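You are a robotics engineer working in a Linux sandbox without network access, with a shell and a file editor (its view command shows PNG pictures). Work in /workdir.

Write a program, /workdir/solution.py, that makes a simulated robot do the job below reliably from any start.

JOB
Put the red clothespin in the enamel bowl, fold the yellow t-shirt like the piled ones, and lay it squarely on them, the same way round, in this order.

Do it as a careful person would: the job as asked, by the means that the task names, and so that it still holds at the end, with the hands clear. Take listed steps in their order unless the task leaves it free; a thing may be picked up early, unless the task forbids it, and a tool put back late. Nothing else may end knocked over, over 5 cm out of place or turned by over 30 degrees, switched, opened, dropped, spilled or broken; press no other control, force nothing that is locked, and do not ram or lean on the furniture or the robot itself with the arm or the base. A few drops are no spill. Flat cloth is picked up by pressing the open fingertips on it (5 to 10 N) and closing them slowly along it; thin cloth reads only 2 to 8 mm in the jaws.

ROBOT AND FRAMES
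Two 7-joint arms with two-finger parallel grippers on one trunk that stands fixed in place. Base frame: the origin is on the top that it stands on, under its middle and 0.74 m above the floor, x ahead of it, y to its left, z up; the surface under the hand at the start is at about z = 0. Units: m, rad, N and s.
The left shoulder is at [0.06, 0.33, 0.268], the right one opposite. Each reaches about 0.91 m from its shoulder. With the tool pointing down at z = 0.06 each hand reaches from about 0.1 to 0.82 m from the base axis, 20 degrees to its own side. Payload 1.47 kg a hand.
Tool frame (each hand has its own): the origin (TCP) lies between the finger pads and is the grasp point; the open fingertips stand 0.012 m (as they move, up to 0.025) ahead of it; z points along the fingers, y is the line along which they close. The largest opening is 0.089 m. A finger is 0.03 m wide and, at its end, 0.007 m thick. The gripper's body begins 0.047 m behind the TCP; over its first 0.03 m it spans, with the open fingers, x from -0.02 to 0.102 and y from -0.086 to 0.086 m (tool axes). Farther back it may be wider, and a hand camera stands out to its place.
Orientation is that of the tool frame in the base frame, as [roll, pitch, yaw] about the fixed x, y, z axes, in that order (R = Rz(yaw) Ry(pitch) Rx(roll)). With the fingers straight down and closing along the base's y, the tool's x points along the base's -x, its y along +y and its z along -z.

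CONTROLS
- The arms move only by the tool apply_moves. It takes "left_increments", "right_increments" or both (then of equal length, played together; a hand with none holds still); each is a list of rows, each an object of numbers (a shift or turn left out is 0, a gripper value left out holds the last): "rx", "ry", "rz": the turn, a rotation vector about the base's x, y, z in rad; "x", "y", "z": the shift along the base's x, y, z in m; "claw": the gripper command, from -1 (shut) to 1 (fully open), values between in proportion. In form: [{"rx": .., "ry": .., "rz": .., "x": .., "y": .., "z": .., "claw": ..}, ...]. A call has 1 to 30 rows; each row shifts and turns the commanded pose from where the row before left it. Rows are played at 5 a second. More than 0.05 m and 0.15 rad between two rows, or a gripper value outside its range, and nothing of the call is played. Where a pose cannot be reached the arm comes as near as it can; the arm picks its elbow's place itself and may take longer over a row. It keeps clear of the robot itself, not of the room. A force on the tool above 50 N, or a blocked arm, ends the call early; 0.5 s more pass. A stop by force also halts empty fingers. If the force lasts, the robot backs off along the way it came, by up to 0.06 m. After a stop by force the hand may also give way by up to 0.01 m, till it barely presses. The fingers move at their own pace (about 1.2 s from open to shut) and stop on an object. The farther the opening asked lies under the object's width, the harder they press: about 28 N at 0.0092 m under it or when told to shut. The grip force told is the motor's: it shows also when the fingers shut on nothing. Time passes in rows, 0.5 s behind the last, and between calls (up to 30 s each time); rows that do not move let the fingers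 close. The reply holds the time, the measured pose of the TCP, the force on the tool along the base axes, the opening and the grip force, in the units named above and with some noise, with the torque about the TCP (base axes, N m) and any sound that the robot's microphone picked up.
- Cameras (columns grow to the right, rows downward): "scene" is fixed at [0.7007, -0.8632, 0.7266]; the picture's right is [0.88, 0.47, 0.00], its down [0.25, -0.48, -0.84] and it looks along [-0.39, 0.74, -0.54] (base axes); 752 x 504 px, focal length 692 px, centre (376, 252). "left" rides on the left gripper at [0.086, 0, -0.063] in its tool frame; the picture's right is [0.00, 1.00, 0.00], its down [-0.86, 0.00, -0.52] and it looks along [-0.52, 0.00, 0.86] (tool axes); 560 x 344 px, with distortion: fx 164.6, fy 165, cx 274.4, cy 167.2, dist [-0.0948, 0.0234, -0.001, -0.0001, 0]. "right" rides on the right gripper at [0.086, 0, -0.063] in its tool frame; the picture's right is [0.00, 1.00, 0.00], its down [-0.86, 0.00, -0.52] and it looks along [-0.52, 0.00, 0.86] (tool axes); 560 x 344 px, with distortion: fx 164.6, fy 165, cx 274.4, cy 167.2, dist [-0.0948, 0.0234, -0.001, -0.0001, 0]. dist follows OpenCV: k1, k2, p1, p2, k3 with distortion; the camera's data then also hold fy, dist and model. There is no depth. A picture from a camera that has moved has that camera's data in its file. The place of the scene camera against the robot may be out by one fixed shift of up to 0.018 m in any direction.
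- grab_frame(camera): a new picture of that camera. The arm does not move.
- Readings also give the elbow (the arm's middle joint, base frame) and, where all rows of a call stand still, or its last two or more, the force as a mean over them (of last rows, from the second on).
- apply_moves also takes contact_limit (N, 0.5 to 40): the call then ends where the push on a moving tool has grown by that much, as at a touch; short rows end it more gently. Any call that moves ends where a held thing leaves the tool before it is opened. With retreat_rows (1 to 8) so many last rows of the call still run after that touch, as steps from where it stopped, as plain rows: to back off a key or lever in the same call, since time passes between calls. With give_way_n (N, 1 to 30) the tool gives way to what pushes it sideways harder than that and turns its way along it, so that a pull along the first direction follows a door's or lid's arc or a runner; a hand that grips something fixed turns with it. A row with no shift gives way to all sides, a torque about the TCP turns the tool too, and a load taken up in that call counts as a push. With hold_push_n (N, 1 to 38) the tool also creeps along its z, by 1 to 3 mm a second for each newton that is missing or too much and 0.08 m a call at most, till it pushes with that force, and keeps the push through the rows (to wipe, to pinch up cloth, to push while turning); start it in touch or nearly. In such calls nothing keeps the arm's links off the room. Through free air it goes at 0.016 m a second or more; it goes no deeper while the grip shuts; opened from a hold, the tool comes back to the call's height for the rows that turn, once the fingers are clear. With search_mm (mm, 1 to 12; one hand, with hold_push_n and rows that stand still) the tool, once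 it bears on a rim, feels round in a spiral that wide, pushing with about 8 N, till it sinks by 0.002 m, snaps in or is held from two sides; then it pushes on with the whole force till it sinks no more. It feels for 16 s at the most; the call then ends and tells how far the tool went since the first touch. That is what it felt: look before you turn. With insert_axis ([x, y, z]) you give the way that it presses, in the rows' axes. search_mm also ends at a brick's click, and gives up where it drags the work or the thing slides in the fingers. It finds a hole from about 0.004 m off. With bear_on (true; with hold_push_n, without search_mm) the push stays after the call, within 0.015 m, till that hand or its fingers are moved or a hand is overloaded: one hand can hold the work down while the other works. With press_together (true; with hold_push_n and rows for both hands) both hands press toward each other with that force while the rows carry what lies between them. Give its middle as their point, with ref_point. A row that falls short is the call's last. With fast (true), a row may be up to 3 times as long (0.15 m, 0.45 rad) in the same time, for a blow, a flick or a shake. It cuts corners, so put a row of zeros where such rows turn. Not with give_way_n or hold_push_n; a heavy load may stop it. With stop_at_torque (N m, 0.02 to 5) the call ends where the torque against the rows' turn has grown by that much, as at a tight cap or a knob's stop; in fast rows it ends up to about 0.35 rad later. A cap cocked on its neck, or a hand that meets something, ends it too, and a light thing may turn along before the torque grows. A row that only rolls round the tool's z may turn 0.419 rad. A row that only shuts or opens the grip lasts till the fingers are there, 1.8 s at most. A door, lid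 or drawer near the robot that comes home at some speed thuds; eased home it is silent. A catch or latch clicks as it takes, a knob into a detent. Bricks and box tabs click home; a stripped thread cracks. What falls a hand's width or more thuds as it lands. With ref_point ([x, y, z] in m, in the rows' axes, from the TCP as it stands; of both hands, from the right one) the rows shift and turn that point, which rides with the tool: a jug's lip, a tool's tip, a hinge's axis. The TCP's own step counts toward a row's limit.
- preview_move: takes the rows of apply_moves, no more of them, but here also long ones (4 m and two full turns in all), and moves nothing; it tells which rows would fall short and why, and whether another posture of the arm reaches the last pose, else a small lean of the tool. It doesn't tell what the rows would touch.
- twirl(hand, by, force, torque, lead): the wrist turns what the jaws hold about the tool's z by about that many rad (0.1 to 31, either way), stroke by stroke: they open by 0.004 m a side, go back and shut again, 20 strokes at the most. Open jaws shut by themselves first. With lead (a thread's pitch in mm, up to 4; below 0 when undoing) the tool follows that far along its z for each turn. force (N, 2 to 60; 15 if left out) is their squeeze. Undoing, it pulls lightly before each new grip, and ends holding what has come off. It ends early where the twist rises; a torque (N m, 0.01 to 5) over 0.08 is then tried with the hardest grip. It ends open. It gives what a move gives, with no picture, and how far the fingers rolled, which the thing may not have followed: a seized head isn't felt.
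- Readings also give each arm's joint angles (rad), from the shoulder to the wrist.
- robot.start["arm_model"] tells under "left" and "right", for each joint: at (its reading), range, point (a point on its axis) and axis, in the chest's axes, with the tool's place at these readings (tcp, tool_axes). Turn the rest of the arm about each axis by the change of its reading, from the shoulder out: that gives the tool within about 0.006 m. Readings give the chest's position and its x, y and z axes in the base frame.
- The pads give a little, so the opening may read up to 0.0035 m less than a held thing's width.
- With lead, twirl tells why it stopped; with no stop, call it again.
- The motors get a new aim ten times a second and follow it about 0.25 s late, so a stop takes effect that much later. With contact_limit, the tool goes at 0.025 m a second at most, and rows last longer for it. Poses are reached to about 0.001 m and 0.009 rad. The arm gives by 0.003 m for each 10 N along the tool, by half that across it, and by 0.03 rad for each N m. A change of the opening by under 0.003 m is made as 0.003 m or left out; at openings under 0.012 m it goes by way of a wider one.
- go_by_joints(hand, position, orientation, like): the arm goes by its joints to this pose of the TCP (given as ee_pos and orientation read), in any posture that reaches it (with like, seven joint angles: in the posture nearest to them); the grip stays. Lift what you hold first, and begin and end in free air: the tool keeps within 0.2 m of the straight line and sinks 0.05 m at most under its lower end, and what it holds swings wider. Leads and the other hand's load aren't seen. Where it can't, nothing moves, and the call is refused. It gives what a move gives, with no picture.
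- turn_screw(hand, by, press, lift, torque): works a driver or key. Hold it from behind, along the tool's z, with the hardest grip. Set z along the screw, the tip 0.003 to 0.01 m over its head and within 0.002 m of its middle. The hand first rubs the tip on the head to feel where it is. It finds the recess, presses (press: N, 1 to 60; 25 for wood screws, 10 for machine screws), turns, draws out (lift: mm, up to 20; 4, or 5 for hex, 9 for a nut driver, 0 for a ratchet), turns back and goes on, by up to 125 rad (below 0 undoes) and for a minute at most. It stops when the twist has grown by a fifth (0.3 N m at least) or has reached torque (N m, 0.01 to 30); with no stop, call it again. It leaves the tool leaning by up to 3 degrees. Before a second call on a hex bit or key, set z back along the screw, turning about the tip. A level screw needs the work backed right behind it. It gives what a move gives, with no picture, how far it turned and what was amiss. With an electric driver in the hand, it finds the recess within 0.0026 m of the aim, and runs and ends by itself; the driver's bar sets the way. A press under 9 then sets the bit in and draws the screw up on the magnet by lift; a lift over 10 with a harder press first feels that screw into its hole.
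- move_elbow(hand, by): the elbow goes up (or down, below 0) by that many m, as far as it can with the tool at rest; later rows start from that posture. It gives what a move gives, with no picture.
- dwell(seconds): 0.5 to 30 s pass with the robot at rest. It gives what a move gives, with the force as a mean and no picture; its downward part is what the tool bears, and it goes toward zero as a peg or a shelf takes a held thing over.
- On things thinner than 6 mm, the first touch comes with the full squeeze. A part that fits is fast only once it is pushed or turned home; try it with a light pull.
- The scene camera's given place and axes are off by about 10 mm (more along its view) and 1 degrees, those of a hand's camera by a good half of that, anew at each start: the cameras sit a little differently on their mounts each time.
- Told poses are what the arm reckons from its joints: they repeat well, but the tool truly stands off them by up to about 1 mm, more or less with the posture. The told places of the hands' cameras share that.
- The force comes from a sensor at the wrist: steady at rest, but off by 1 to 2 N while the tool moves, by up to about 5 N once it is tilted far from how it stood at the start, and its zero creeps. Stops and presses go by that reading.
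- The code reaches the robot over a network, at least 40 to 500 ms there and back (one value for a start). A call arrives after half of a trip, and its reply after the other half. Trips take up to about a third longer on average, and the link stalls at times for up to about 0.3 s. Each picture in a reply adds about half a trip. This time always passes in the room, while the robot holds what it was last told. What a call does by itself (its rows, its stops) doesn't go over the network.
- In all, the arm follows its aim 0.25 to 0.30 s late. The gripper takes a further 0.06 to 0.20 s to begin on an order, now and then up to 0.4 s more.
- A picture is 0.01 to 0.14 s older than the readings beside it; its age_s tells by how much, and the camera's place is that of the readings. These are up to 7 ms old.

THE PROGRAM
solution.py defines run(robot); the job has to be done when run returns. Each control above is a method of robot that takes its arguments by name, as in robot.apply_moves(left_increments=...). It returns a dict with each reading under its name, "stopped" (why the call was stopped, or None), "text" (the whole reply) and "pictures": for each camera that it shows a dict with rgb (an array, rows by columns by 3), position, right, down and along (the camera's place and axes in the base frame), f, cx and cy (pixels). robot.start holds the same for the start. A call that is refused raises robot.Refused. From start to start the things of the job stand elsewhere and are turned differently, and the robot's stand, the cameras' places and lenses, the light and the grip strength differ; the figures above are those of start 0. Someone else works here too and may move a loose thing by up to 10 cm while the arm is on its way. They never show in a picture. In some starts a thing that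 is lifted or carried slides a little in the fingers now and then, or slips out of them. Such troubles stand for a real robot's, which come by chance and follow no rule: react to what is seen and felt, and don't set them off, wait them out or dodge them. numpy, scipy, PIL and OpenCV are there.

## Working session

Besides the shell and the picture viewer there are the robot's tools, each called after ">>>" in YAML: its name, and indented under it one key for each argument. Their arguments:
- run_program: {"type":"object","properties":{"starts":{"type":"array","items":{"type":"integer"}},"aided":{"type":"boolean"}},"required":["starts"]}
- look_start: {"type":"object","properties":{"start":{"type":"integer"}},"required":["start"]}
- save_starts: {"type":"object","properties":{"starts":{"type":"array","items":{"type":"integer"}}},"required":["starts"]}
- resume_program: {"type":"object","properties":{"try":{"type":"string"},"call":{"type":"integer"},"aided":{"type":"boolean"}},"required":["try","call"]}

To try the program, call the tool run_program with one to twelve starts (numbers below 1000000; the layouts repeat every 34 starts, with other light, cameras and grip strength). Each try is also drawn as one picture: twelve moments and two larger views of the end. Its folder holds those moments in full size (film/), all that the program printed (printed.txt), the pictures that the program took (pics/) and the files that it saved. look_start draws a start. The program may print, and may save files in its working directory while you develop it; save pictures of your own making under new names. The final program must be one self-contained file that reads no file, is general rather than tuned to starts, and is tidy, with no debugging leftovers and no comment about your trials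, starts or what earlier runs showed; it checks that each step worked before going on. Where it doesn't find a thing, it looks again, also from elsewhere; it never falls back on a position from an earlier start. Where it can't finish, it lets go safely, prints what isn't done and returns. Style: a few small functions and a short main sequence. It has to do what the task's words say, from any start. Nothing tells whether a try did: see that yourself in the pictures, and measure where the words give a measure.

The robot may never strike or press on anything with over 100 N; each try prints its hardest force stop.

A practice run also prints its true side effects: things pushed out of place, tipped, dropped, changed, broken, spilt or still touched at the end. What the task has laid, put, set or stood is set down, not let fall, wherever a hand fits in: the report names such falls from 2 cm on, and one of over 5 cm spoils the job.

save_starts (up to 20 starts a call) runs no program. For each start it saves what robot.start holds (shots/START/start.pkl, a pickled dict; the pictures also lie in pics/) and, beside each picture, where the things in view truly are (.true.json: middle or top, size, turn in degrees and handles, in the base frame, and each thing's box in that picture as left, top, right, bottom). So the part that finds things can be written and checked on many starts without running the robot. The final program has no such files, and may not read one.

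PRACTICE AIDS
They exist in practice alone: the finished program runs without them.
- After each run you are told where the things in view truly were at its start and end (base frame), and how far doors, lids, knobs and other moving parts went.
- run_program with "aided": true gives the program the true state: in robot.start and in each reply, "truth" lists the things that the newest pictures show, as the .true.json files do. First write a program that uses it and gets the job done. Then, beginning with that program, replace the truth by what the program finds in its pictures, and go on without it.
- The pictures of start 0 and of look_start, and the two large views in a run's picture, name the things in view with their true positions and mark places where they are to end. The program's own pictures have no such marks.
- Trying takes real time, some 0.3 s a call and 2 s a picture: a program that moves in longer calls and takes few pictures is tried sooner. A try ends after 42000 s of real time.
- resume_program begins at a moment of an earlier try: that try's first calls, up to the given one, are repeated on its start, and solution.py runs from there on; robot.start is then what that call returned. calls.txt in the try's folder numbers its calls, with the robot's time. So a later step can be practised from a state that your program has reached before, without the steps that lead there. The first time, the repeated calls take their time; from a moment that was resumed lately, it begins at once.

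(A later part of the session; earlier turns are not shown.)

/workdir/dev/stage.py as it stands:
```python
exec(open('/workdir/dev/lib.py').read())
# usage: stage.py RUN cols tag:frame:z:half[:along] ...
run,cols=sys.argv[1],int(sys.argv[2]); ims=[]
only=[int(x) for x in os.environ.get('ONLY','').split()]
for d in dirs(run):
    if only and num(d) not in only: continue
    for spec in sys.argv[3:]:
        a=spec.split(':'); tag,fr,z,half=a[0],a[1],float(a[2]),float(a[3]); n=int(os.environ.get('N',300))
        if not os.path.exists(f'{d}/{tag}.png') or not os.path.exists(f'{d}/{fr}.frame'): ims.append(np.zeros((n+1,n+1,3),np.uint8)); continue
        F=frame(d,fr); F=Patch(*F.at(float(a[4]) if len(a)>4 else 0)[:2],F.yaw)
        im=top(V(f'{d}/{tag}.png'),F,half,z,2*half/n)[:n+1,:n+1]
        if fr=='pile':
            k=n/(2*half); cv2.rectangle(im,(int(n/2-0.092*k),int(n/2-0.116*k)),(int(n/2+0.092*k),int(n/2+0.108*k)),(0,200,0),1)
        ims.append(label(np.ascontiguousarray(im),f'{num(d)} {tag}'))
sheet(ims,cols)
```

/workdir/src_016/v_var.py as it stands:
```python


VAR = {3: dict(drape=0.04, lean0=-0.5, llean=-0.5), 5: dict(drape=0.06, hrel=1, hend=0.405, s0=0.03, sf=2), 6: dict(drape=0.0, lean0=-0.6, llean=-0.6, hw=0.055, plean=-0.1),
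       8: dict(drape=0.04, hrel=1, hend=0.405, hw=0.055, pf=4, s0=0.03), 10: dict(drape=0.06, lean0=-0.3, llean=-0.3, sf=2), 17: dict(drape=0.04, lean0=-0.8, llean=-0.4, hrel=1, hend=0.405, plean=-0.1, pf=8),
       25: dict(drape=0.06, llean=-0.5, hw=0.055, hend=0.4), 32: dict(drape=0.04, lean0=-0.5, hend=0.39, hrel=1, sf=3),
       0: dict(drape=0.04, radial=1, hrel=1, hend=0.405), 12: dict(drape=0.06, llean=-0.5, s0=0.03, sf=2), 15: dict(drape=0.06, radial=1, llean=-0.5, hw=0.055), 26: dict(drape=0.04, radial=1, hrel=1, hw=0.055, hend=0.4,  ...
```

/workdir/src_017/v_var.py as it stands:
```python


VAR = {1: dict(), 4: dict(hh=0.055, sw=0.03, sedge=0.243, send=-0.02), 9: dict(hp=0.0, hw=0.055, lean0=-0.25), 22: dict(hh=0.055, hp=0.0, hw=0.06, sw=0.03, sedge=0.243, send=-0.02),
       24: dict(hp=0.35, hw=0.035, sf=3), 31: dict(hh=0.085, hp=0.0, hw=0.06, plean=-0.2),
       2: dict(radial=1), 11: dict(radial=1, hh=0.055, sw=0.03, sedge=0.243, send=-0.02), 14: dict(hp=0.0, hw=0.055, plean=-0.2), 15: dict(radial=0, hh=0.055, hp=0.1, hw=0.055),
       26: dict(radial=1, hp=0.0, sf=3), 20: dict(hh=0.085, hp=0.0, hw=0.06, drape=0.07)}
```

>>> run_program:
  starts: [92,97,71,73,74,76,78,68,80,85,93,100]
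  aided: true

```text
start 92: the program ran to its end; ended at 232 s after 117 calls; force stops 0; side effects: none; picture: runs/019_start92/film.png
truly, at the start (base frame, m): red clothespin middle [0.174, 0.26, 0.008], turned 31.0 degrees; enamel bowl middle [0.497, 0.259, 0.025], turned -62.0 degrees; yellow t-shirt middle [0.295, -0.113, 0.002], its own corners (two of the hem, then the upper outer ends) [[0.037, -0.235, 0.002], [0.097, 0.092, 0.002], [0.454, 0.114, 0.003], [0.362, -0.382, 0.003]], the middle of its top edge [0.494, -0.15, 0.002], 100% lying open; green clothespin middle [0.486, 0.253, 0.012], turned 114.0 degrees; blue clothespin middle [0.507, 0.264, 0.012], turned -54.0 degrees
truly, at the end (base frame, m): red clothespin middle [0.496, 0.261, 0.028], turned -152.0 degrees; enamel bowl middle [0.497, 0.259, 0.025], turned -62.0 degrees; yellow t-shirt middle [0.189, -0.581, 0.054], its own corners (two of the hem, then the upper outer ends) [[0.29, -0.541, 0.05], [0.261, -0.655, 0.05], [0.229, -0.551, 0.051], [0.216, -0.589, 0.047]], the middle of its top edge [0.305, -0.603, 0.043], 28% lying open; folded blue t-shirt middle [0.198, -0.586, 0.031], turned -101.0 degrees
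pack z38 | e0 8 2 208 183 182 0 z91 | e1 7 2 210 183 180 0 z87 | e2 7 2 212 186 185 -4 z85 | e3 6 2 211 187 184 -4 z83 | e4 5 3 215 185 184 0 z79 | The t-shirt lies within 1.4 cm of the pile's size and edges.

start 97: the program ran to its end; ended at 246 s after 121 calls; force stops 0; side effects: none; picture: runs/019_start97/film.png
truly, at the start (base frame, m): red clothespin middle [0.418, 0.226, 0.008], turned -71.0 degrees; enamel bowl middle [0.489, 0.389, 0.025], turned 136.0 degrees; yellow t-shirt middle [0.309, -0.082, 0.002], its own corners (two of the hem, then the upper outer ends) [[0.058, -0.218, 0.002], [0.101, 0.113, 0.002], [0.455, 0.154, 0.003], [0.39, -0.346, 0.002]], the middle of its top edge [0.51, -0.108, 0.002], 100% lying open; green clothespin middle [0.498, 0.398, 0.012], turned -48.0 degrees
truly, at the end (base frame, m): red clothespin middle [0.486, 0.394, 0.028], turned -135.0 degrees; enamel bowl middle [0.489, 0.389, 0.025], turned 136.0 degrees; yellow t-shirt middle [0.242, -0.528, 0.054], its own corners (two of the hem, then the upper outer ends) [[0.234, -0.504, 0.054], [0.3, -0.604, 0.05], [0.288, -0.504, 0.058], [0.268, -0.581, 0.047]], the middle of its top edge [0.348, -0.574, 0.043], 28% lying open; folded blue t-shirt middle [0.265, -0.528, 0.031], turned -107.0 degrees; folded green t-shirt middle [0.272, -0.538, 0.01], turned -110.0 degrees
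pack z65 | e0 10 1 213 185 168 0 z97 | e1 1 -2 215 183 164 0 z80 | e2 0 -7 215 188 184 -1 z81 | e3 -7 -8 212 189 191 -4 z77 | e4 -8 -9 212 188 189 -4 z77 | The t-shirt lies within 1.4 cm of the pile's size and edges.

start 71: the program ran to its end; ended at 248 s after 123 calls; force stops 0; side effects: none; picture: runs/019_start71/film.png
truly, at the start (base frame, m): red clothespin middle [0.13, 0.105, 0.008], turned 12.0 degrees; enamel bowl middle [0.416, 0.168, 0.025], turned 100.0 degrees; yellow t-shirt middle [0.419, -0.236, 0.002], its own corners (two of the hem, then the upper outer ends) [[0.181, -0.394, 0.002], [0.194, -0.061, 0.002], [0.543, 0.011, 0.003], [0.524, -0.493, 0.003]], the middle of its top edge [0.622, -0.244, 0.002], 100% lying open; green clothespin middle [0.427, 0.17, 0.012], turned -84.0 degrees; blue clothespin middle [0.404, 0.166, 0.012], turned 108.0 degrees; folded blue t-shirt middle [0.249, -0.647, 0.031], turned -63.0 degrees; folded green t-shirt middle [0.262, -0.653, 0.01], turned -66.0 degrees
truly, at the end (base frame, m): red clothespin middle [0.413, 0.165, 0.028], turned 7.0 degrees; enamel bowl middle [0.416, 0.168, 0.025], turned 100.0 degrees; yellow t-shirt middle [0.227, -0.657, 0.054], its own corners (two of the hem, then the upper outer ends) [[0.279, -0.563, 0.046], [0.257, -0.671, 0.047], [0.241, -0.598, 0.054], [0.285, -0.665, 0.05]], the middle of its top edge [0.332, -0.598, 0.048], 28% lying open
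pack z63 | e0 10 -1 200 185 170 2 z118 | e1 -2 0 216 184 171 6 z99 | e2 -1 0 215 187 181 7 z99 | e3 -2 0 218 185 181 5 z86 | e4 -7 2 218 182 175 6 z85 | The t-shirt lies within 1.6 cm of the pile's size and edges.

start 73: the program ran to its end; ended at 216 s after 117 calls; force stops 0; side effects: none; picture: runs/019_start73/film.png
truly, at the start (base frame, m): red clothespin middle [0.309, 0.223, 0.008], turned -106.0 degrees; enamel bowl middle [0.451, 0.196, 0.025], turned 34.0 degrees; yellow t-shirt middle [0.387, -0.156, 0.002], its own corners (two of the hem, then the upper outer ends) [[0.15, -0.315, 0.002], [0.161, 0.018, 0.002], [0.51, 0.092, 0.003], [0.494, -0.412, 0.003]], the middle of its top edge [0.59, -0.163, 0.002], 100% lying open; green clothespin middle [0.457, 0.186, 0.012], turned -150.0 degrees; blue clothespin middle [0.444, 0.206, 0.012], turned 42.0 degrees
truly, at the end (base frame, m): red clothespin middle [0.449, 0.198, 0.028], turned -61.0 degrees; enamel bowl middle [0.451, 0.196, 0.025], turned 34.0 degrees; yellow t-shirt middle [0.316, -0.642, 0.053], its own corners (two of the hem, then the upper outer ends) [[0.424, -0.56, 0.053], [0.441, -0.66, 0.054], [0.312, -0.611, 0.053], [0.33, -0.658, 0.046]], the middle of its top edge [0.404, -0.601, 0.049], 28% lying open
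pack z46 | e0 -15 1 209 189 180 -1 z98 | e1 -17 1 213 189 178 -1 z90 | e2 -18 2 211 190 182 -1 z84 | e3 -19 1 213 189 176 0 z79 | e4 -20 2 213 188 178 0 z79 | The t-shirt lies within 2.0 cm of the pile's size and edges.

start 74: the program ran to its end; ended at 231 s after 117 calls; force stops 0; side effects: none; picture: runs/019_start74/film.png
truly, at the start (base frame, m): red clothespin middle [0.049, 0.111, 0.008], turned -111.0 degrees; enamel bowl middle [0.425, 0.279, 0.025], turned 1.0 degrees; yellow t-shirt middle [0.361, -0.081, 0.002], its own corners (two of the hem, then the upper outer ends) [[0.125, -0.241, 0.002], [0.135, 0.092, 0.002], [0.483, 0.168, 0.003], [0.468, -0.337, 0.003]], the middle of its top edge [0.564, -0.087, 0.002], 100% lying open; green clothespin middle [0.425, 0.267, 0.012], turned 177.0 degrees; blue clothespin middle [0.424, 0.291, 0.012], turned 9.0 degrees
truly, at the end (base frame, m): red clothespin middle [0.424, 0.284, 0.028], turned 91.0 degrees; enamel bowl middle [0.425, 0.279, 0.025], turned 1.0 degrees; yellow t-shirt middle [0.226, -0.557, 0.054], its own corners (two of the hem, then the upper outer ends) [[0.28, -0.48, 0.048], [0.311, -0.563, 0.05], [0.244, -0.496, 0.059], [0.275, -0.575, 0.047]], the middle of its top edge [0.337, -0.513, 0.043], 28% lying open; folded blue t-shirt middle [0.242, -0.55, 0.031], turned -67.0 degrees; folded green t-shirt middle [0.254, -0.553, 0.01], turned -69.0 degrees
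pack z46 | e0 16 -3 204 181 172 0 z102 | e1 3 -2 215 183 168 0 z86 | e2 3 -4 215 188 182 0 z86 | e3 -2 -4 216 188 184 1 z80 | e4 -3 -4 217 186 184 1 z79 | The t-shirt lies within 0.9 cm of the pile's size and edges.

start 76: the program ran to its end; ended at 242 s after 135 calls; force stops 0; side effects: none; picture: runs/019_start76/film.png
truly, at the start (base frame, m): red clothespin middle [0.298, 0.06, 0.008], turned 136.0 degrees; enamel bowl middle [0.366, 0.363, 0.025], turned 109.0 degrees; yellow t-shirt middle [0.413, -0.206, 0.002], its own corners (two of the hem, then the upper outer ends) [[0.193, -0.387, 0.002], [0.171, -0.055, 0.002], [0.51, 0.054, 0.003], [0.545, -0.45, 0.003]], the middle of its top edge [0.615, -0.192, 0.002], 100% lying open; blue clothespin middle [0.355, 0.359, 0.012], turned 117.0 degrees; green clothespin middle [0.378, 0.367, 0.012], turned -75.0 degrees
truly, at the end (base frame, m): red clothespin middle [0.369, 0.361, 0.027], turned 13.0 degrees; enamel bowl middle [0.366, 0.363, 0.025], turned 109.0 degrees; yellow t-shirt middle [0.266, -0.638, 0.055], its own corners (two of the hem, then the upper outer ends) [[0.314, -0.561, 0.049], [0.344, -0.669, 0.053], [0.283, -0.576, 0.056], [0.306, -0.648, 0.046]], the middle of its top edge [0.371, -0.574, 0.052], 28% lying open; folded blue t-shirt middle [0.292, -0.624, 0.031], turned -62.0 degrees
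pack z64 | e0 7 -1 204 182 167 3 z108 | e1 -7 -2 218 185 167 4 z99 | e2 -7 1 217 188 177 6 z98 | e3 -8 0 221 187 179 4 z80 | e4 -10 -1 221 185 172 0 z82 | The t-shirt lies within 1.9 cm of the pile's size and edges.

start 78: the program ran to its end; ended at 266 s after 142 calls; force stops 0; side effects: none; picture: runs/019_start78/film.png
truly, at the start (base frame, m): red clothespin middle [0.145, 0.207, 0.008], turned -177.0 degrees; enamel bowl middle [0.5, 0.143, 0.025], turned -88.0 degrees; yellow t-shirt middle [0.431, -0.179, 0.002], its own corners (two of the hem, then the upper outer ends) [[0.162, -0.274, 0.002], [0.255, 0.045, 0.002], [0.611, 0.032, 0.003], [0.471, -0.453, 0.003]], the middle of its top edge [0.626, -0.235, 0.002], 100% lying open; green clothespin middle [0.488, 0.142, 0.012], turned 88.0 degrees; blue clothespin middle [0.512, 0.143, 0.012], turned -80.0 degrees
truly, at the end (base frame, m): red clothespin middle [0.502, 0.138, 0.027], turned -1.0 degrees; enamel bowl middle [0.5, 0.143, 0.025], turned -88.0 degrees; yellow t-shirt middle [0.31, -0.63, 0.054], its own corners (two of the hem, then the upper outer ends) [[0.403, -0.64, 0.049], [0.352, -0.718, 0.049], [0.358, -0.623, 0.051], [0.331, -0.644, 0.047]], the middle of its top edge [0.412, -0.683, 0.043], 28% lying open
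pack z41 | e0 1 0 207 185 177 -3 z99 | e1 -5 3 211 187 178 -3 z85 | e2 -5 1 211 189 186 -2 z86 | e3 -7 2 210 188 182 0 z83 | e4 -9 1 215 185 182 0 z78 | The t-shirt lies within 1.2 cm of the pile's size and edges.

start 68: the program ran to its end; ended at 252 s after 133 calls; force stops 0; side effects: none; picture: runs/019_start68/film.png
truly, at the start (base frame, m): red clothespin middle [0.172, 0.15, 0.008], turned -156.0 degrees; enamel bowl middle [0.337, 0.245, 0.025], turned -138.0 degrees; yellow t-shirt middle [0.467, -0.192, 0.002], its own corners (two of the hem, then the upper outer ends) [[0.426, -0.475, 0.002], [0.186, -0.243, 0.002], [0.365, 0.066, 0.003], [0.728, -0.285, 0.003]], the middle of its top edge [0.608, -0.046, 0.002], 100% lying open; blue clothespin middle [0.345, 0.236, 0.012], turned -130.0 degrees; green clothespin middle [0.329, 0.253, 0.012], turned 38.0 degrees
truly, at the end (base frame, m): red clothespin middle [0.337, 0.245, 0.028], turned -52.0 degrees; enamel bowl middle [0.337, 0.245, 0.025], turned -138.0 degrees; yellow t-shirt middle [0.763, -0.5, 0.054], its own corners (two of the hem, then the upper outer ends) [[0.75, -0.404, 0.047], [0.853, -0.467, 0.05], [0.743, -0.441, 0.055], [0.794, -0.474, 0.047]], the middle of its top edge [0.823, -0.401, 0.043], 28% lying open; green clothespin middle [0.329, 0.253, 0.012], turned 38.0 degrees; blue clothespin middle [0.345, 0.236, 0.012], turned -130.0 degrees
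pack z57 | e0 6 -9 208 176 164 -2 z99 | e1 -3 -7 210 177 154 0 z86 | e2 -2 -5 213 181 168 0 z86 | e3 -2 -3 215 185 168 -1 z85 | e4 -1 -1 215 186 166 2 z85 | e5 -12 -3 211 184 176 -1 z86 | e6 -13 -4 214 183 176 -1 z76 | The t-shirt lies within 0.9 cm of the pile's size and edges.

start 80: the program ran to its end; ended at 259 s after 136 calls; force stops 0; side effects: none; picture: runs/019_start80/film.png
truly, at the start (base frame, m): red clothespin middle [0.215, 0.127, 0.008], turned 52.0 degrees; enamel bowl middle [0.172, -0.045, 0.025], turned 68.0 degrees; yellow t-shirt middle [0.51, -0.163, 0.002], its own corners (two of the hem, then the upper outer ends) [[0.465, -0.445, 0.002], [0.229, -0.211, 0.002], [0.411, 0.096, 0.003], [0.77, -0.259, 0.003]], the middle of its top edge [0.653, -0.019, 0.002], 100% lying open; green clothespin middle [0.184, -0.05, 0.012], turned -116.0 degrees; blue clothespin middle [0.161, -0.041, 0.012], turned 76.0 degrees
truly, at the end (base frame, m): red clothespin middle [0.172, -0.044, 0.028], turned 167.0 degrees; enamel bowl middle [0.172, -0.045, 0.025], turned 68.0 degrees; yellow t-shirt middle [0.738, -0.509, 0.054], its own corners (two of the hem, then the upper outer ends) [[0.724, -0.399, 0.048], [0.788, -0.487, 0.047], [0.718, -0.455, 0.058], [0.784, -0.5, 0.046]], the middle of its top edge [0.783, -0.395, 0.052], 29% lying open
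pack z50 | e0 4 -4 212 181 154 -1 z103 | e1 -2 -3 217 181 154 0 z89 | e2 -2 1 219 186 166 2 z86 | e3 -2 3 220 188 171 3 z85 | e4 -2 4 220 189 170 3 z85 | e5 -3 3 223 187 171 4 z81 | e6 -4 2 224 187 168 2 z81 | The t-shirt lies within 1.6 cm of the pile's size and edges.

start 85: the program ran to its end; ended at 281 s after 136 calls; force stops 0; side effects: none; picture: runs/019_start85/film.png
truly, at the start (base frame, m): red clothespin middle [0.326, 0.204, 0.008], turned 105.0 degrees; enamel bowl middle [0.465, 0.169, 0.025], turned -129.0 degrees; yellow t-shirt middle [0.397, -0.205, 0.002], its own corners (two of the hem, then the upper outer ends) [[0.161, -0.365, 0.002], [0.171, -0.032, 0.002], [0.519, 0.044, 0.003], [0.504, -0.461, 0.003]], the middle of its top edge [0.6, -0.211, 0.002], 100% lying open; green clothespin middle [0.455, 0.177, 0.012], turned 47.0 degrees; blue clothespin middle [0.474, 0.161, 0.012], turned -121.0 degrees
truly, at the end (base frame, m): red clothespin middle [0.474, 0.161, 0.028], turned 136.0 degrees; enamel bowl middle [0.465, 0.169, 0.025], turned -129.0 degrees; yellow t-shirt middle [0.233, -0.549, 0.055], its own corners (two of the hem, then the upper outer ends) [[0.264, -0.55, 0.047], [0.314, -0.58, 0.051], [0.269, -0.495, 0.063], [0.269, -0.544, 0.05]], the middle of its top edge [0.348, -0.526, 0.043], 28% lying open; folded blue t-shirt middle [0.253, -0.546, 0.031], turned -82.0 degrees; folded green t-shirt middle [0.266, -0.548, 0.01], turned -85.0 degrees
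pack z44 | e0 5 -3 218 181 168 -1 z89 | e1 1 -3 215 181 172 0 z81 | e2 1 -2 218 183 172 -1 z79 | e3 1 -1 217 184 174 1 z79 | e4 -2 0 213 183 172 0 z79 | e5 -5 0 215 184 176 0 z78 | The t-shirt lies within 0.7 cm of the pile's size and edges.

start 93: the program ran to its end; ended at 297 s after 141 calls; force stops 0; side effects: none; picture: runs/019_start93/film.png
truly, at the start (base frame, m): red clothespin middle [0.307, -0.06, 0.008], turned 7.0 degrees; enamel bowl middle [0.504, 0.168, 0.025], turned 28.0 degrees; yellow t-shirt middle [0.429, -0.305, 0.002], its own corners (two of the hem, then the upper outer ends) [[0.185, -0.452, 0.002], [0.212, -0.12, 0.002], [0.564, -0.062, 0.003], [0.523, -0.565, 0.003]], the middle of its top edge [0.631, -0.321, 0.002], 100% lying open; green clothespin middle [0.509, 0.157, 0.012], turned -156.0 degrees; blue clothespin middle [0.498, 0.178, 0.012], turned 36.0 degrees; folded blue t-shirt middle [0.316, -0.675, 0.031], turned -110.0 degrees; folded green t-shirt middle [0.322, -0.683, 0.01], turned -112.0 degrees
truly, at the end (base frame, m): red clothespin middle [0.508, 0.16, 0.028], turned 112.0 degrees; enamel bowl middle [0.504, 0.168, 0.025], turned 28.0 degrees; yellow t-shirt middle [0.283, -0.668, 0.054], its own corners (two of the hem, then the upper outer ends) [[0.384, -0.655, 0.053], [0.334, -0.742, 0.052], [0.334, -0.641, 0.059], [0.31, -0.69, 0.047]], the middle of its top edge [0.384, -0.717, 0.043], 27% lying open
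pack z42 | e0 2 -6 209 183 176 -2 z96 | e1 -6 -5 215 184 174 -1 z85 | e2 -6 -5 215 187 182 -2 z84 | e3 -22 -5 209 183 185 -5 z84 | e4 -22 -6 208 184 187 -4 z82 | The t-shirt lies within 1.2 cm of the pile's size and edges.

start 100: the program ran to its end; ended at 259 s after 131 calls; force stops 0; side effects: none; picture: runs/019_start100/film.png
truly, at the start (base frame, m): red clothespin middle [0.277, 0.337, 0.008], turned -8.0 degrees; enamel bowl middle [0.474, 0.224, 0.025], turned -128.0 degrees; yellow t-shirt middle [0.418, -0.17, 0.002], its own corners (two of the hem, then the upper outer ends) [[0.189, -0.34, 0.002], [0.184, -0.007, 0.002], [0.529, 0.084, 0.003], [0.537, -0.42, 0.003]], the middle of its top edge [0.621, -0.167, 0.002], 100% lying open; green clothespin middle [0.465, 0.231, 0.012], turned 48.0 degrees; blue clothespin middle [0.484, 0.217, 0.012], turned -120.0 degrees
truly, at the end (base frame, m): red clothespin middle [0.472, 0.223, 0.027], turned 139.0 degrees; enamel bowl middle [0.474, 0.224, 0.025], turned -128.0 degrees; yellow t-shirt middle [0.33, -0.619, 0.054], its own corners (two of the hem, then the upper outer ends) [[0.38, -0.542, 0.045], [0.415, -0.622, 0.048], [0.348, -0.564, 0.057], [0.365, -0.609, 0.048]], the middle of its top edge [0.435, -0.562, 0.05], 29% lying open
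pack z41 | e0 5 -1 210 181 170 0 z103 | e1 -2 -2 217 183 172 0 z86 | e2 -3 -2 218 187 180 -1 z85 | e3 -4 -2 221 183 180 0 z78 | e4 -6 -2 221 183 180 0 z78 | The t-shirt lies within 1.0 cm of the pile's size and edges.
```

```bash
cd /workdir && N=240 python3 dev/stage.py 019 8 pack:strip2:0.012:0.16:0.33 e0:pile:0.054:0.16 e2:pile:0.054:0.16 final:pile:0.054:0.16; ls runs | tail -14; wc -l src/*.py; cat dev/mk.sh dev/final.sh; cat src/v_var.py
```

```text
018_start63
018_start67
019_start100
019_start68
019_start71
019_start73
019_start74
019_start76
019_start78
019_start80
019_start85
019_start92
019_start93
019_start97
   85 src/a_head.py
   96 src/b_see.py
  128 src/c_cloth_see.py
  182 src/d_move.py
  109 src/e_pin.py
  315 src/f_cloth.py
    8 src/v_var.py
   63 src/y_dev.py
   30 src/z_exp.py
   18 src/z_pin_only.py
 1034 total
cd /workdir; cat src/{a_head,b_see,c_cloth_see,d_move,e_pin,f_cloth,y_dev,v_var}.py dev/centres.py > solution.py
cd /workdir; cat src/{a_head,b_see,c_cloth_see,d_move,e_pin,f_cloth}.py | grep -v '#DEV' > solution.py
SEE = ('see', 0, 0)
XA = [('fold', 0, 0), SEE, ('pat', -0.08, 0), SEE]
XB = [('fold', 0, 0.05), ('fold', 0, -0.05), SEE, ('pat', -0.08, 0), SEE]
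XC = [('pat', -0.08, 0), SEE, ('fold', -0.015, 0), SEE]
VAR = {24: dict(extra=XA), 29: dict(extra=XB), 3: dict(extra=XC, fool=dict(pile=(0.05, 0.06))), 5: dict(extra=XA, fool=dict(shirt0=(0.02, 0.06), shirt2=(0.05, 0))),
       6: dict(extra=XB, fool=dict(pile=(-0.06, -0.06))), 8: dict(extra=XC), 10: dict(extra=XA), 0: dict(extra=XB, fool=dict(pile=(0.0, -0.09))),
       12: dict(extra=XC), 17: dict(extra=XA), 25: dict(extra=XB), 32: dict(extra=XC, fool=dict(shirt1=(-0.04, 0.03)))}
DROPS = [(0.298, 0.06), (0.145, 0.207), (0.215, 0.127), (0.326, 0.204), (0.307, -0.06), (0.277, 0.337)]
```

```bash
cd /workdir && cat src/f_cloth.py
```

```text
# ---------------------------------------------------------------------------------- folding the shirt

LOOKOUTS = [(0.42, -0.18), (0.38, -0.05), (0.58, -0.2), (0.3, -0.55), (0.45, -0.45), (0.62, -0.5)]
CUFF = (0.298, 0.245)                   # along and across: just outside the middle of a cuff
HEM_GOAL = 0.424                        # along: where the hem is to lie
CUFF_BITE, HEM_BITE, PACKET_BITE = 0.04, 0.052, 0.085       # how much cloth is gathered into the jaws


class Track:
    """A line on the table that a hand works along, with its jaws closing along it."""

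    def __init__(self, hand, line, tool_yaw=None):
        self.hand, self.line = hand, line
        self.upright = down(line.yaw - PI / 2 if tool_yaw is None else tool_yaw)

    def pose(self, along, z, lean=0.0):
        """The wrist leads the fingertips by this lean; near the shoulder, by as much as there is room for."""
        tip, axis = self.line.at(along, 0, z), heading(self.line.yaw + PI / 2)
        for angle in np.linspace(lean, 0.0, 80):
            tool = turn(axis, angle) @ self.upright
            if self.hand.polar(tip)[0] > 0.4 or not self.hand.out_of_reach(tip, tool):
                break
        return self.hand.eased(tip, tool)


def views_for_cloth(hand, hint):
    """Views from one lookout after the other, those nearest to the hint first."""
    return (hand.look_down(place, 0.42) for place in sorted(LOOKOUTS, key=lambda place: apart(place, hint)))


def survey(hand):
    """Find the spread shirt, and learn from three views of it how the hand's camera sits."""
    for view in views_for_cloth(hand, LOOKOUTS[0]):
        shirt = find_shirt(view, [SPREAD], 2 * PI * shares(16))[0]
        if shirt:
            views = [view] + [hand.look_down(shirt.at(0.26, across), 0.38, shirt.yaw - yaw)
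                              for across, yaw in [(0.07, PI / 2), (-0.05, PI)]]
            if all(lies_at(view, shirt, SPREAD, 0.03) for view in views):
                shirt, hand.mount_error = fit_shirt_and_camera(views, shirt)
                dev_save('shirt', shirt); dev_layout(shirt) #DEV
                return shirt
    raise Trouble("the spread yellow t-shirt was not found")


def see_shirt(hand, shirt):
    """Look where the shirt lies now and how far it is folded."""
    for yaw in (PI, PI / 2, 3 * PI / 4):
        view = hand.look_down(shirt.at(0.24), 0.38, shirt.yaw - yaw)
        found, stage = find_shirt(view, (SPREAD, ONE_SIDE_IN, STRIP, PACKET), [shirt.yaw])
        dev_note('stage', stage, found, find_shirt.share) #DEV
        if found:
            return found, stage
    raise Trouble("the yellow t-shirt has lost its shape")


def gather(track, bite, shirt, stage):
    """Push the cloth's edge from the start of the track up against a finger that stands on the cloth.

    Tells whether all layers are held.  If not, or if the shirt has been moved, the hand ends empty.
    """
    hand = track.hand
    thickness, least_gap = (0.008, 0.006) if stage == PACKET else (0.001, 0.002)
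    tip, tool = track.pose(bite / 2, 0.003 + thickness, -thickness / bite)
    hand.fly(*above(tip, tool, 0.12))
    if not lies_at(hand.look(), shirt, stage, 0.015):
        dev_note('MOVED', lies_at.share) #DEV
        return False
    dev_note('still', lies_at.share) #DEV
    hand.follow([above(tip, tool, height) for height in (0.08, 0.045, 0.012, 0.0)], bite)
    count = max(4, round(bite / 0.012))
    closing = [row(heading(track.line.yaw) * bite / count / 2, opening=bite * (1 - t)) for t in shares(count)]
    hand.play([row(-0.001 * UP)] + closing + [row()] * 2, hold_push_n=7)
    hand.grip(0.0)
    if hand.gap >= least_gap:
        return True
    dev_note('THIN') #DEV
    hand.let_go(bite)
    return False


def turn_over(track, start, end, height, lean, last_z):
    """Carry the held edge over in an arch, as one turns a page; tell whether it got there."""
    arch = [track.pose(start + (end - start) * (1 - np.cos(PI * t)) / 2,
                       0.004 + (last_z - 0.004) * t + height * np.sin(PI * t), lean * t) for t in shares(10)]
    return track.hand.follow(arch)


def brush_open(track, start, length, z, rise):
    """Let go of a gathered edge, and lift it up and over with the trailing finger."""
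    stroke = [track.pose(start + along, z + np.interp(along, [0.02, 0.04], [0, rise]), 0.05)
              for along in np.r_[0.003, 0.006, np.arange(0.009, length + 0.035, 0.008)]]
    track.hand.follow([track.pose(start, z, 0.1)])
    track.hand.follow(stroke + [track.pose(start + length + 0.03, z + 0.1, 0.05)], 0.03)


def fold_side(hand, shirt, stage):
    """Take a sleeve by its cuff and turn that side of the shirt over onto its back."""
    side = 1 if stage == SPREAD else -1
    track = Track(hand, shirt.moved(CUFF[0], side * CUFF[1], -side * 1.5), shirt.yaw - PI)
    if gather(track, CUFF_BITE, shirt, stage):
        turn_over(track, CUFF_BITE, CUFF[1] + 0.012, height=0.061, lean=0.8, last_z=0.018)
        hand.let_go()


def room_for_hem(hand, strip, margin):
    tip, tool = strip.at(0.02), down(strip.yaw - PI / 2)
    return hand.polar(tip)[0] > 0.208 + margin and not hand.cramped(tip, tool, margin / 2)


def slide_strip(hand, strip):
    """Press on the strip and slide it, turning it about its collar, till the hand has room at the hem."""
    def slid(swing, shift):
        return strip.moved(SHIRT_LENGTH + shift, turned=swing).moved(-SHIRT_LENGTH)

    choices = [(swing, shift) for swing in np.arange(-0.5, 0.51, 0.025) for shift in (0, 0.02, 0.04, 0.06)]
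    swing, shift = min(choices, key=lambda c: abs(c[0]) + 20 * c[1] + 10 * (not room_for_hem(hand, slid(*c), 0.02)))
    dev_note('swing', swing, shift) #DEV
    count = int(max(abs(swing) * 0.3, shift) / 0.012) + 2
    tips = np.array([slid(swing * t, shift * t).at(0.165, 0, -0.005) for t in np.linspace(0, 1, count + 1)])
    tool = down(strip.yaw - PI / 2)
    hand.fly(*above(tips[0], tool, 0.12))
    hand.follow([above(tips[0], tool, height) for height in (0.08, 0.045, 0.012, 0.0)], FULL_OPENING)
    slide = [row(step, UP * swing / count) for step in np.diff(tips, axis=0)]
    hand.play([row(-0.001 * UP)] + [row()] * 3 + slide, hold_push_n=4)
    hand.back_off(0.1)


def fold_hem(hand, strip):
    """Take the middle of the hem and lay it just below the collar."""
    track, end = Track(hand, strip.moved(-0.003)), HEM_GOAL - HEM_BITE
    if not gather(track, HEM_BITE, strip, STRIP):
        return
    if turn_over(track, HEM_BITE, end, height=0.078, lean=0.0, last_z=0.022):
        brush_open(track, end, HEM_BITE - 0.008, z=0.015, rise=0.012)
    else:
        hand.let_go()


def fold_shirt(hand, shirt):
    """Look at the shirt and make the fold that is due, till it is a packet."""
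    for _ in range(12):
        dev_tag('s%d' % _) #DEV
        shirt, stage = see_shirt(hand, shirt)
        dev_save('s%d' % _, shirt) #DEV
        if stage == STRIP: dev_save('strip2', shirt); dev_copy('s%d' % _, 'strip') #DEV
        if stage == PACKET:
            return shirt
        shirt = dev_fool('shirt%d' % stage, shirt) #DEV
        if stage < STRIP:
            fold_side(hand, shirt, stage)
        elif room_for_hem(hand, shirt, 0.0):
            fold_hem(hand, shirt)
        else:
            slide_strip(hand, shirt)
    raise Trouble("the yellow t-shirt could not be folded")


# ---------------------------------------------------------------------------------- piling it

DRAPE = 0.06                            # how far the packet is drawn on, once it lies on the pile


def see_pile(hand, shirt):
    """Look for the pile, first beside the shirt, and measure it from straight above."""
    for pile in map(find_pile, views_for_cloth(hand, shirt.at(0.2, -0.42))):
        dev_tag('pile') #DEV
        pile = pile and find_pile(hand.look_down(pile, 0.33))
        if pile:
            dev_save('pile', pile) #DEV
            return pile
    raise Trouble("the pile was not found")


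def see_packet(hand, near, z):
    """Measure the folded shirt and its shoulders from straight above."""
    for height in (0.3, 0.42):
        found = find_packet(hand.look_down(near, z + height), near, z)
        if found:
            dev_packet(near, z, *found) #DEV
            return found
    raise Trouble("the folded t-shirt was not found")


def lift_packet(hand, shirt):
    """Take the packet by its fold and lift it till it hangs.  Gives the track that it was lifted along."""
    for _ in range(4):
        packet = see_packet(hand, shirt.moved(0.335), PACKET_EDGE)[0]
        track = Track(hand, packet.moved(-packet.length / 2 - 0.008))
        rise = [track.pose(PACKET_BITE + 0.1 * t * t, 0.02 + 0.275 * t) for t in shares(8)]
        if gather(track, PACKET_BITE, shirt, PACKET) and hand.follow(rise) and hand.holding:
            return track
        hand.set_down()
        shirt = fold_shirt(hand, shirt)
    raise Trouble("the folded t-shirt could not be lifted")


def carry(hand, poses):
    if not (hand.follow(poses) and hand.holding):
        raise Trouble("the folded t-shirt slipped or was held up on its way")


def hang_beyond(hand, lift, pile):
    """Turn the hanging packet round and bring it beyond the pile's collar end.  Gives the pile as it lies then."""
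    spin = wrapped(pile.yaw - lift.line.yaw) - PI
    turns = [turn(UP, spin * t) @ lift.upright for t in shares(26)]
    for _ in range(4):
        here, there = hand.pose[0], pile.at(pile.length / 2 + 0.045, 0, PILE_TOP + lift.line.length - 0.015)
        carry(hand, [hand.eased(here + (there - here) * [t, t, t ** 4], tool)
                     for t, tool in zip(shares(len(turns)), turns)])
        dev_tag('hang') #DEV
        seen = find_pile_again(hand.look(), pile)
        dev_note('again', 1000 * pile.local(seen[:2])) #DEV
        if apart(seen, pile) < 0.025:
            return pile
        pile, turns = seen, turns[-1:] * 8
    raise Trouble("the pile does not stay in its place")


def drape_on(hand, length, pile):
    """Lay the hanging packet over on the pile with its collar beyond the end, and draw it on till it lies even."""
    track = Track(hand, pile.moved(turned=-PI))
    first, last = -pile.length / 2 - 0.045, length / 2 - PACKET_BITE + 0.006
    top, high, low = hand.pose[0][2], PILE_TOP + length - 0.093, PILE_TOP + 0.03
    sink = [track.pose(first, top + (high - top) * t) for t in shares(3)]
    bow = [track.pose(first + (last - DRAPE - first) * np.sin(PI / 2 * t), low + (high - low) * np.cos(PI / 2 * t),
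                      0.2 * t) for t in shares(12)]
    draw = [track.pose(last - DRAPE * (1 - t), low - 0.004, 0.2) for t in shares(7)]
    carry(hand, sink + bow + draw)
    dev_snap(hand, 'laid') #DEV
    brush_open(track, last, pile.length / 2 - last, z=PILE_TOP + 0.018, rise=0.02)


def shortened(opening):
    """By how much the fingers fall short of their full length at this opening."""
    return 0.055 * (1 - np.cos(np.arcsin(opening / 0.11 - 0.15)))


def part_fingers(hand, point, tool, opening, drift, push):
    """Press the fingertips on the packet and open them slowly, the hand drifting by a share of the opening."""
    tip = point + (PILE_TOP + 0.016) * UP
    tip, tool = hand.eased(tip, hand.eased(tip + drift * (FULL_OPENING - opening), tool)[1])
    hand.fly(*hand.eased(tip + 0.08 * UP, tool))
    hand.follow([hand.eased(tip + height * UP, tool) for height in (0.05, 0.025, 0.01, 0.0)], opening)
    openings, way = np.arange(opening, FULL_OPENING + 0.001, 0.003), tool[:, 1] * (tool[:, 1] @ drift)
    parting = [row(way * (b - a) + tool[:, 2] * (shortened(b) - shortened(a)), opening=b)
               for a, b in zip(openings, openings[1:])]
    hand.play([row(-0.001 * UP)] + [row()] * 4 + parting + [row()], hold_push_n=push)
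    hand.follow([hand.eased(hand.pose[0] + height * UP, tool) for height in (0.02, 0.08)])


def smooth_fold(hand, pile):
    """Hold the packet down with one finger while the other one brushes out the bulge at its fold."""
    tool = turn(heading(pile.yaw + PI / 2), 0.15) @ down(pile.yaw + PI / 2)
    part_fingers(hand, pile.at(), tool, opening=0.017, drift=-0.42 * heading(pile.yaw), push=6)


def smooth_chest(hand, packet):
    """Stroke the cloth below the collar to both sides, which draws out a pleat."""
    part_fingers(hand, packet.at(0.06), down(packet.yaw - PI), opening=0.03, drift=np.zeros(3), push=2)


def smooth_out(hand, pile):
    """Smooth the laid packet till it is as long and as broad as the pile.  Gives it as it lies then."""
    dev_look(hand, pile) #DEV
    smooth_fold(hand, pile)
    packet, shoulders = see_packet(hand, pile, PILE_TOP + PACKET_EDGE)
    for excess in (0.008, -0.002, -0.006):
        if packet.length < pile.length - 0.012:
            smooth_fold(hand, pile)
        elif shoulders < pile.width + excess:
            smooth_chest(hand, packet._replace(yaw=pile.yaw))
        else:
            break
        packet, shoulders = see_packet(hand, pile, PILE_TOP + PACKET_EDGE)
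    return packet


def misfit(packet, pile):
    """By how much the packet's size or any of its edges differs from the pile's."""
    corners = np.array([packet.at(a * packet.length / 2, b * packet.width / 2) for a in (-1, 1) for b in (-1, 1)])
    size = np.array([pile.length, pile.width])
    return max(np.abs(np.abs(pile.local(corners)) - size / 2).max(), np.abs(size - packet[3:]).max())


def put_on_pile(hand, shirt):
    pile = see_pile(hand, shirt)
    pile = dev_fool('pile', pile) #DEV
    lift = lift_packet(hand, shirt)
    pile = hang_beyond(hand, lift, pile)
    drape_on(hand, lift.line.length, pile)
    off = misfit(smooth_out(hand, pile), pile)
    dev_low(hand, pile) #DEV
    if off > 0.025:
        raise Trouble(f"the t-shirt is {100 * off:.1f} cm off the pile's size or edges")
    print(f"The t-shirt lies within {100 * off:.1f} cm of the pile's size and edges.")


def run(robot):
    left, right = Hand(robot, "left"), Hand(robot, "right")
    to_do = ["put the red clothespin in the bowl", "fold the yellow t-shirt", "lay it squarely on the pile"]
    try:
        right.park()
        put_pin_in_bowl(left)
        to_do.pop(0)
        left.park()
        shirt = fold_shirt(right, survey(right))
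        to_do.pop(0)
        put_on_pile(right, shirt)
    except (Trouble, robot.Refused) as trouble:
        dev_trace() #DEV
        print(f"Not done: {'; '.join(to_do)} ({trouble}).")
    for hand in (left, right):
        with suppress(robot.Refused):
            hand.set_down()
            hand.park()
```

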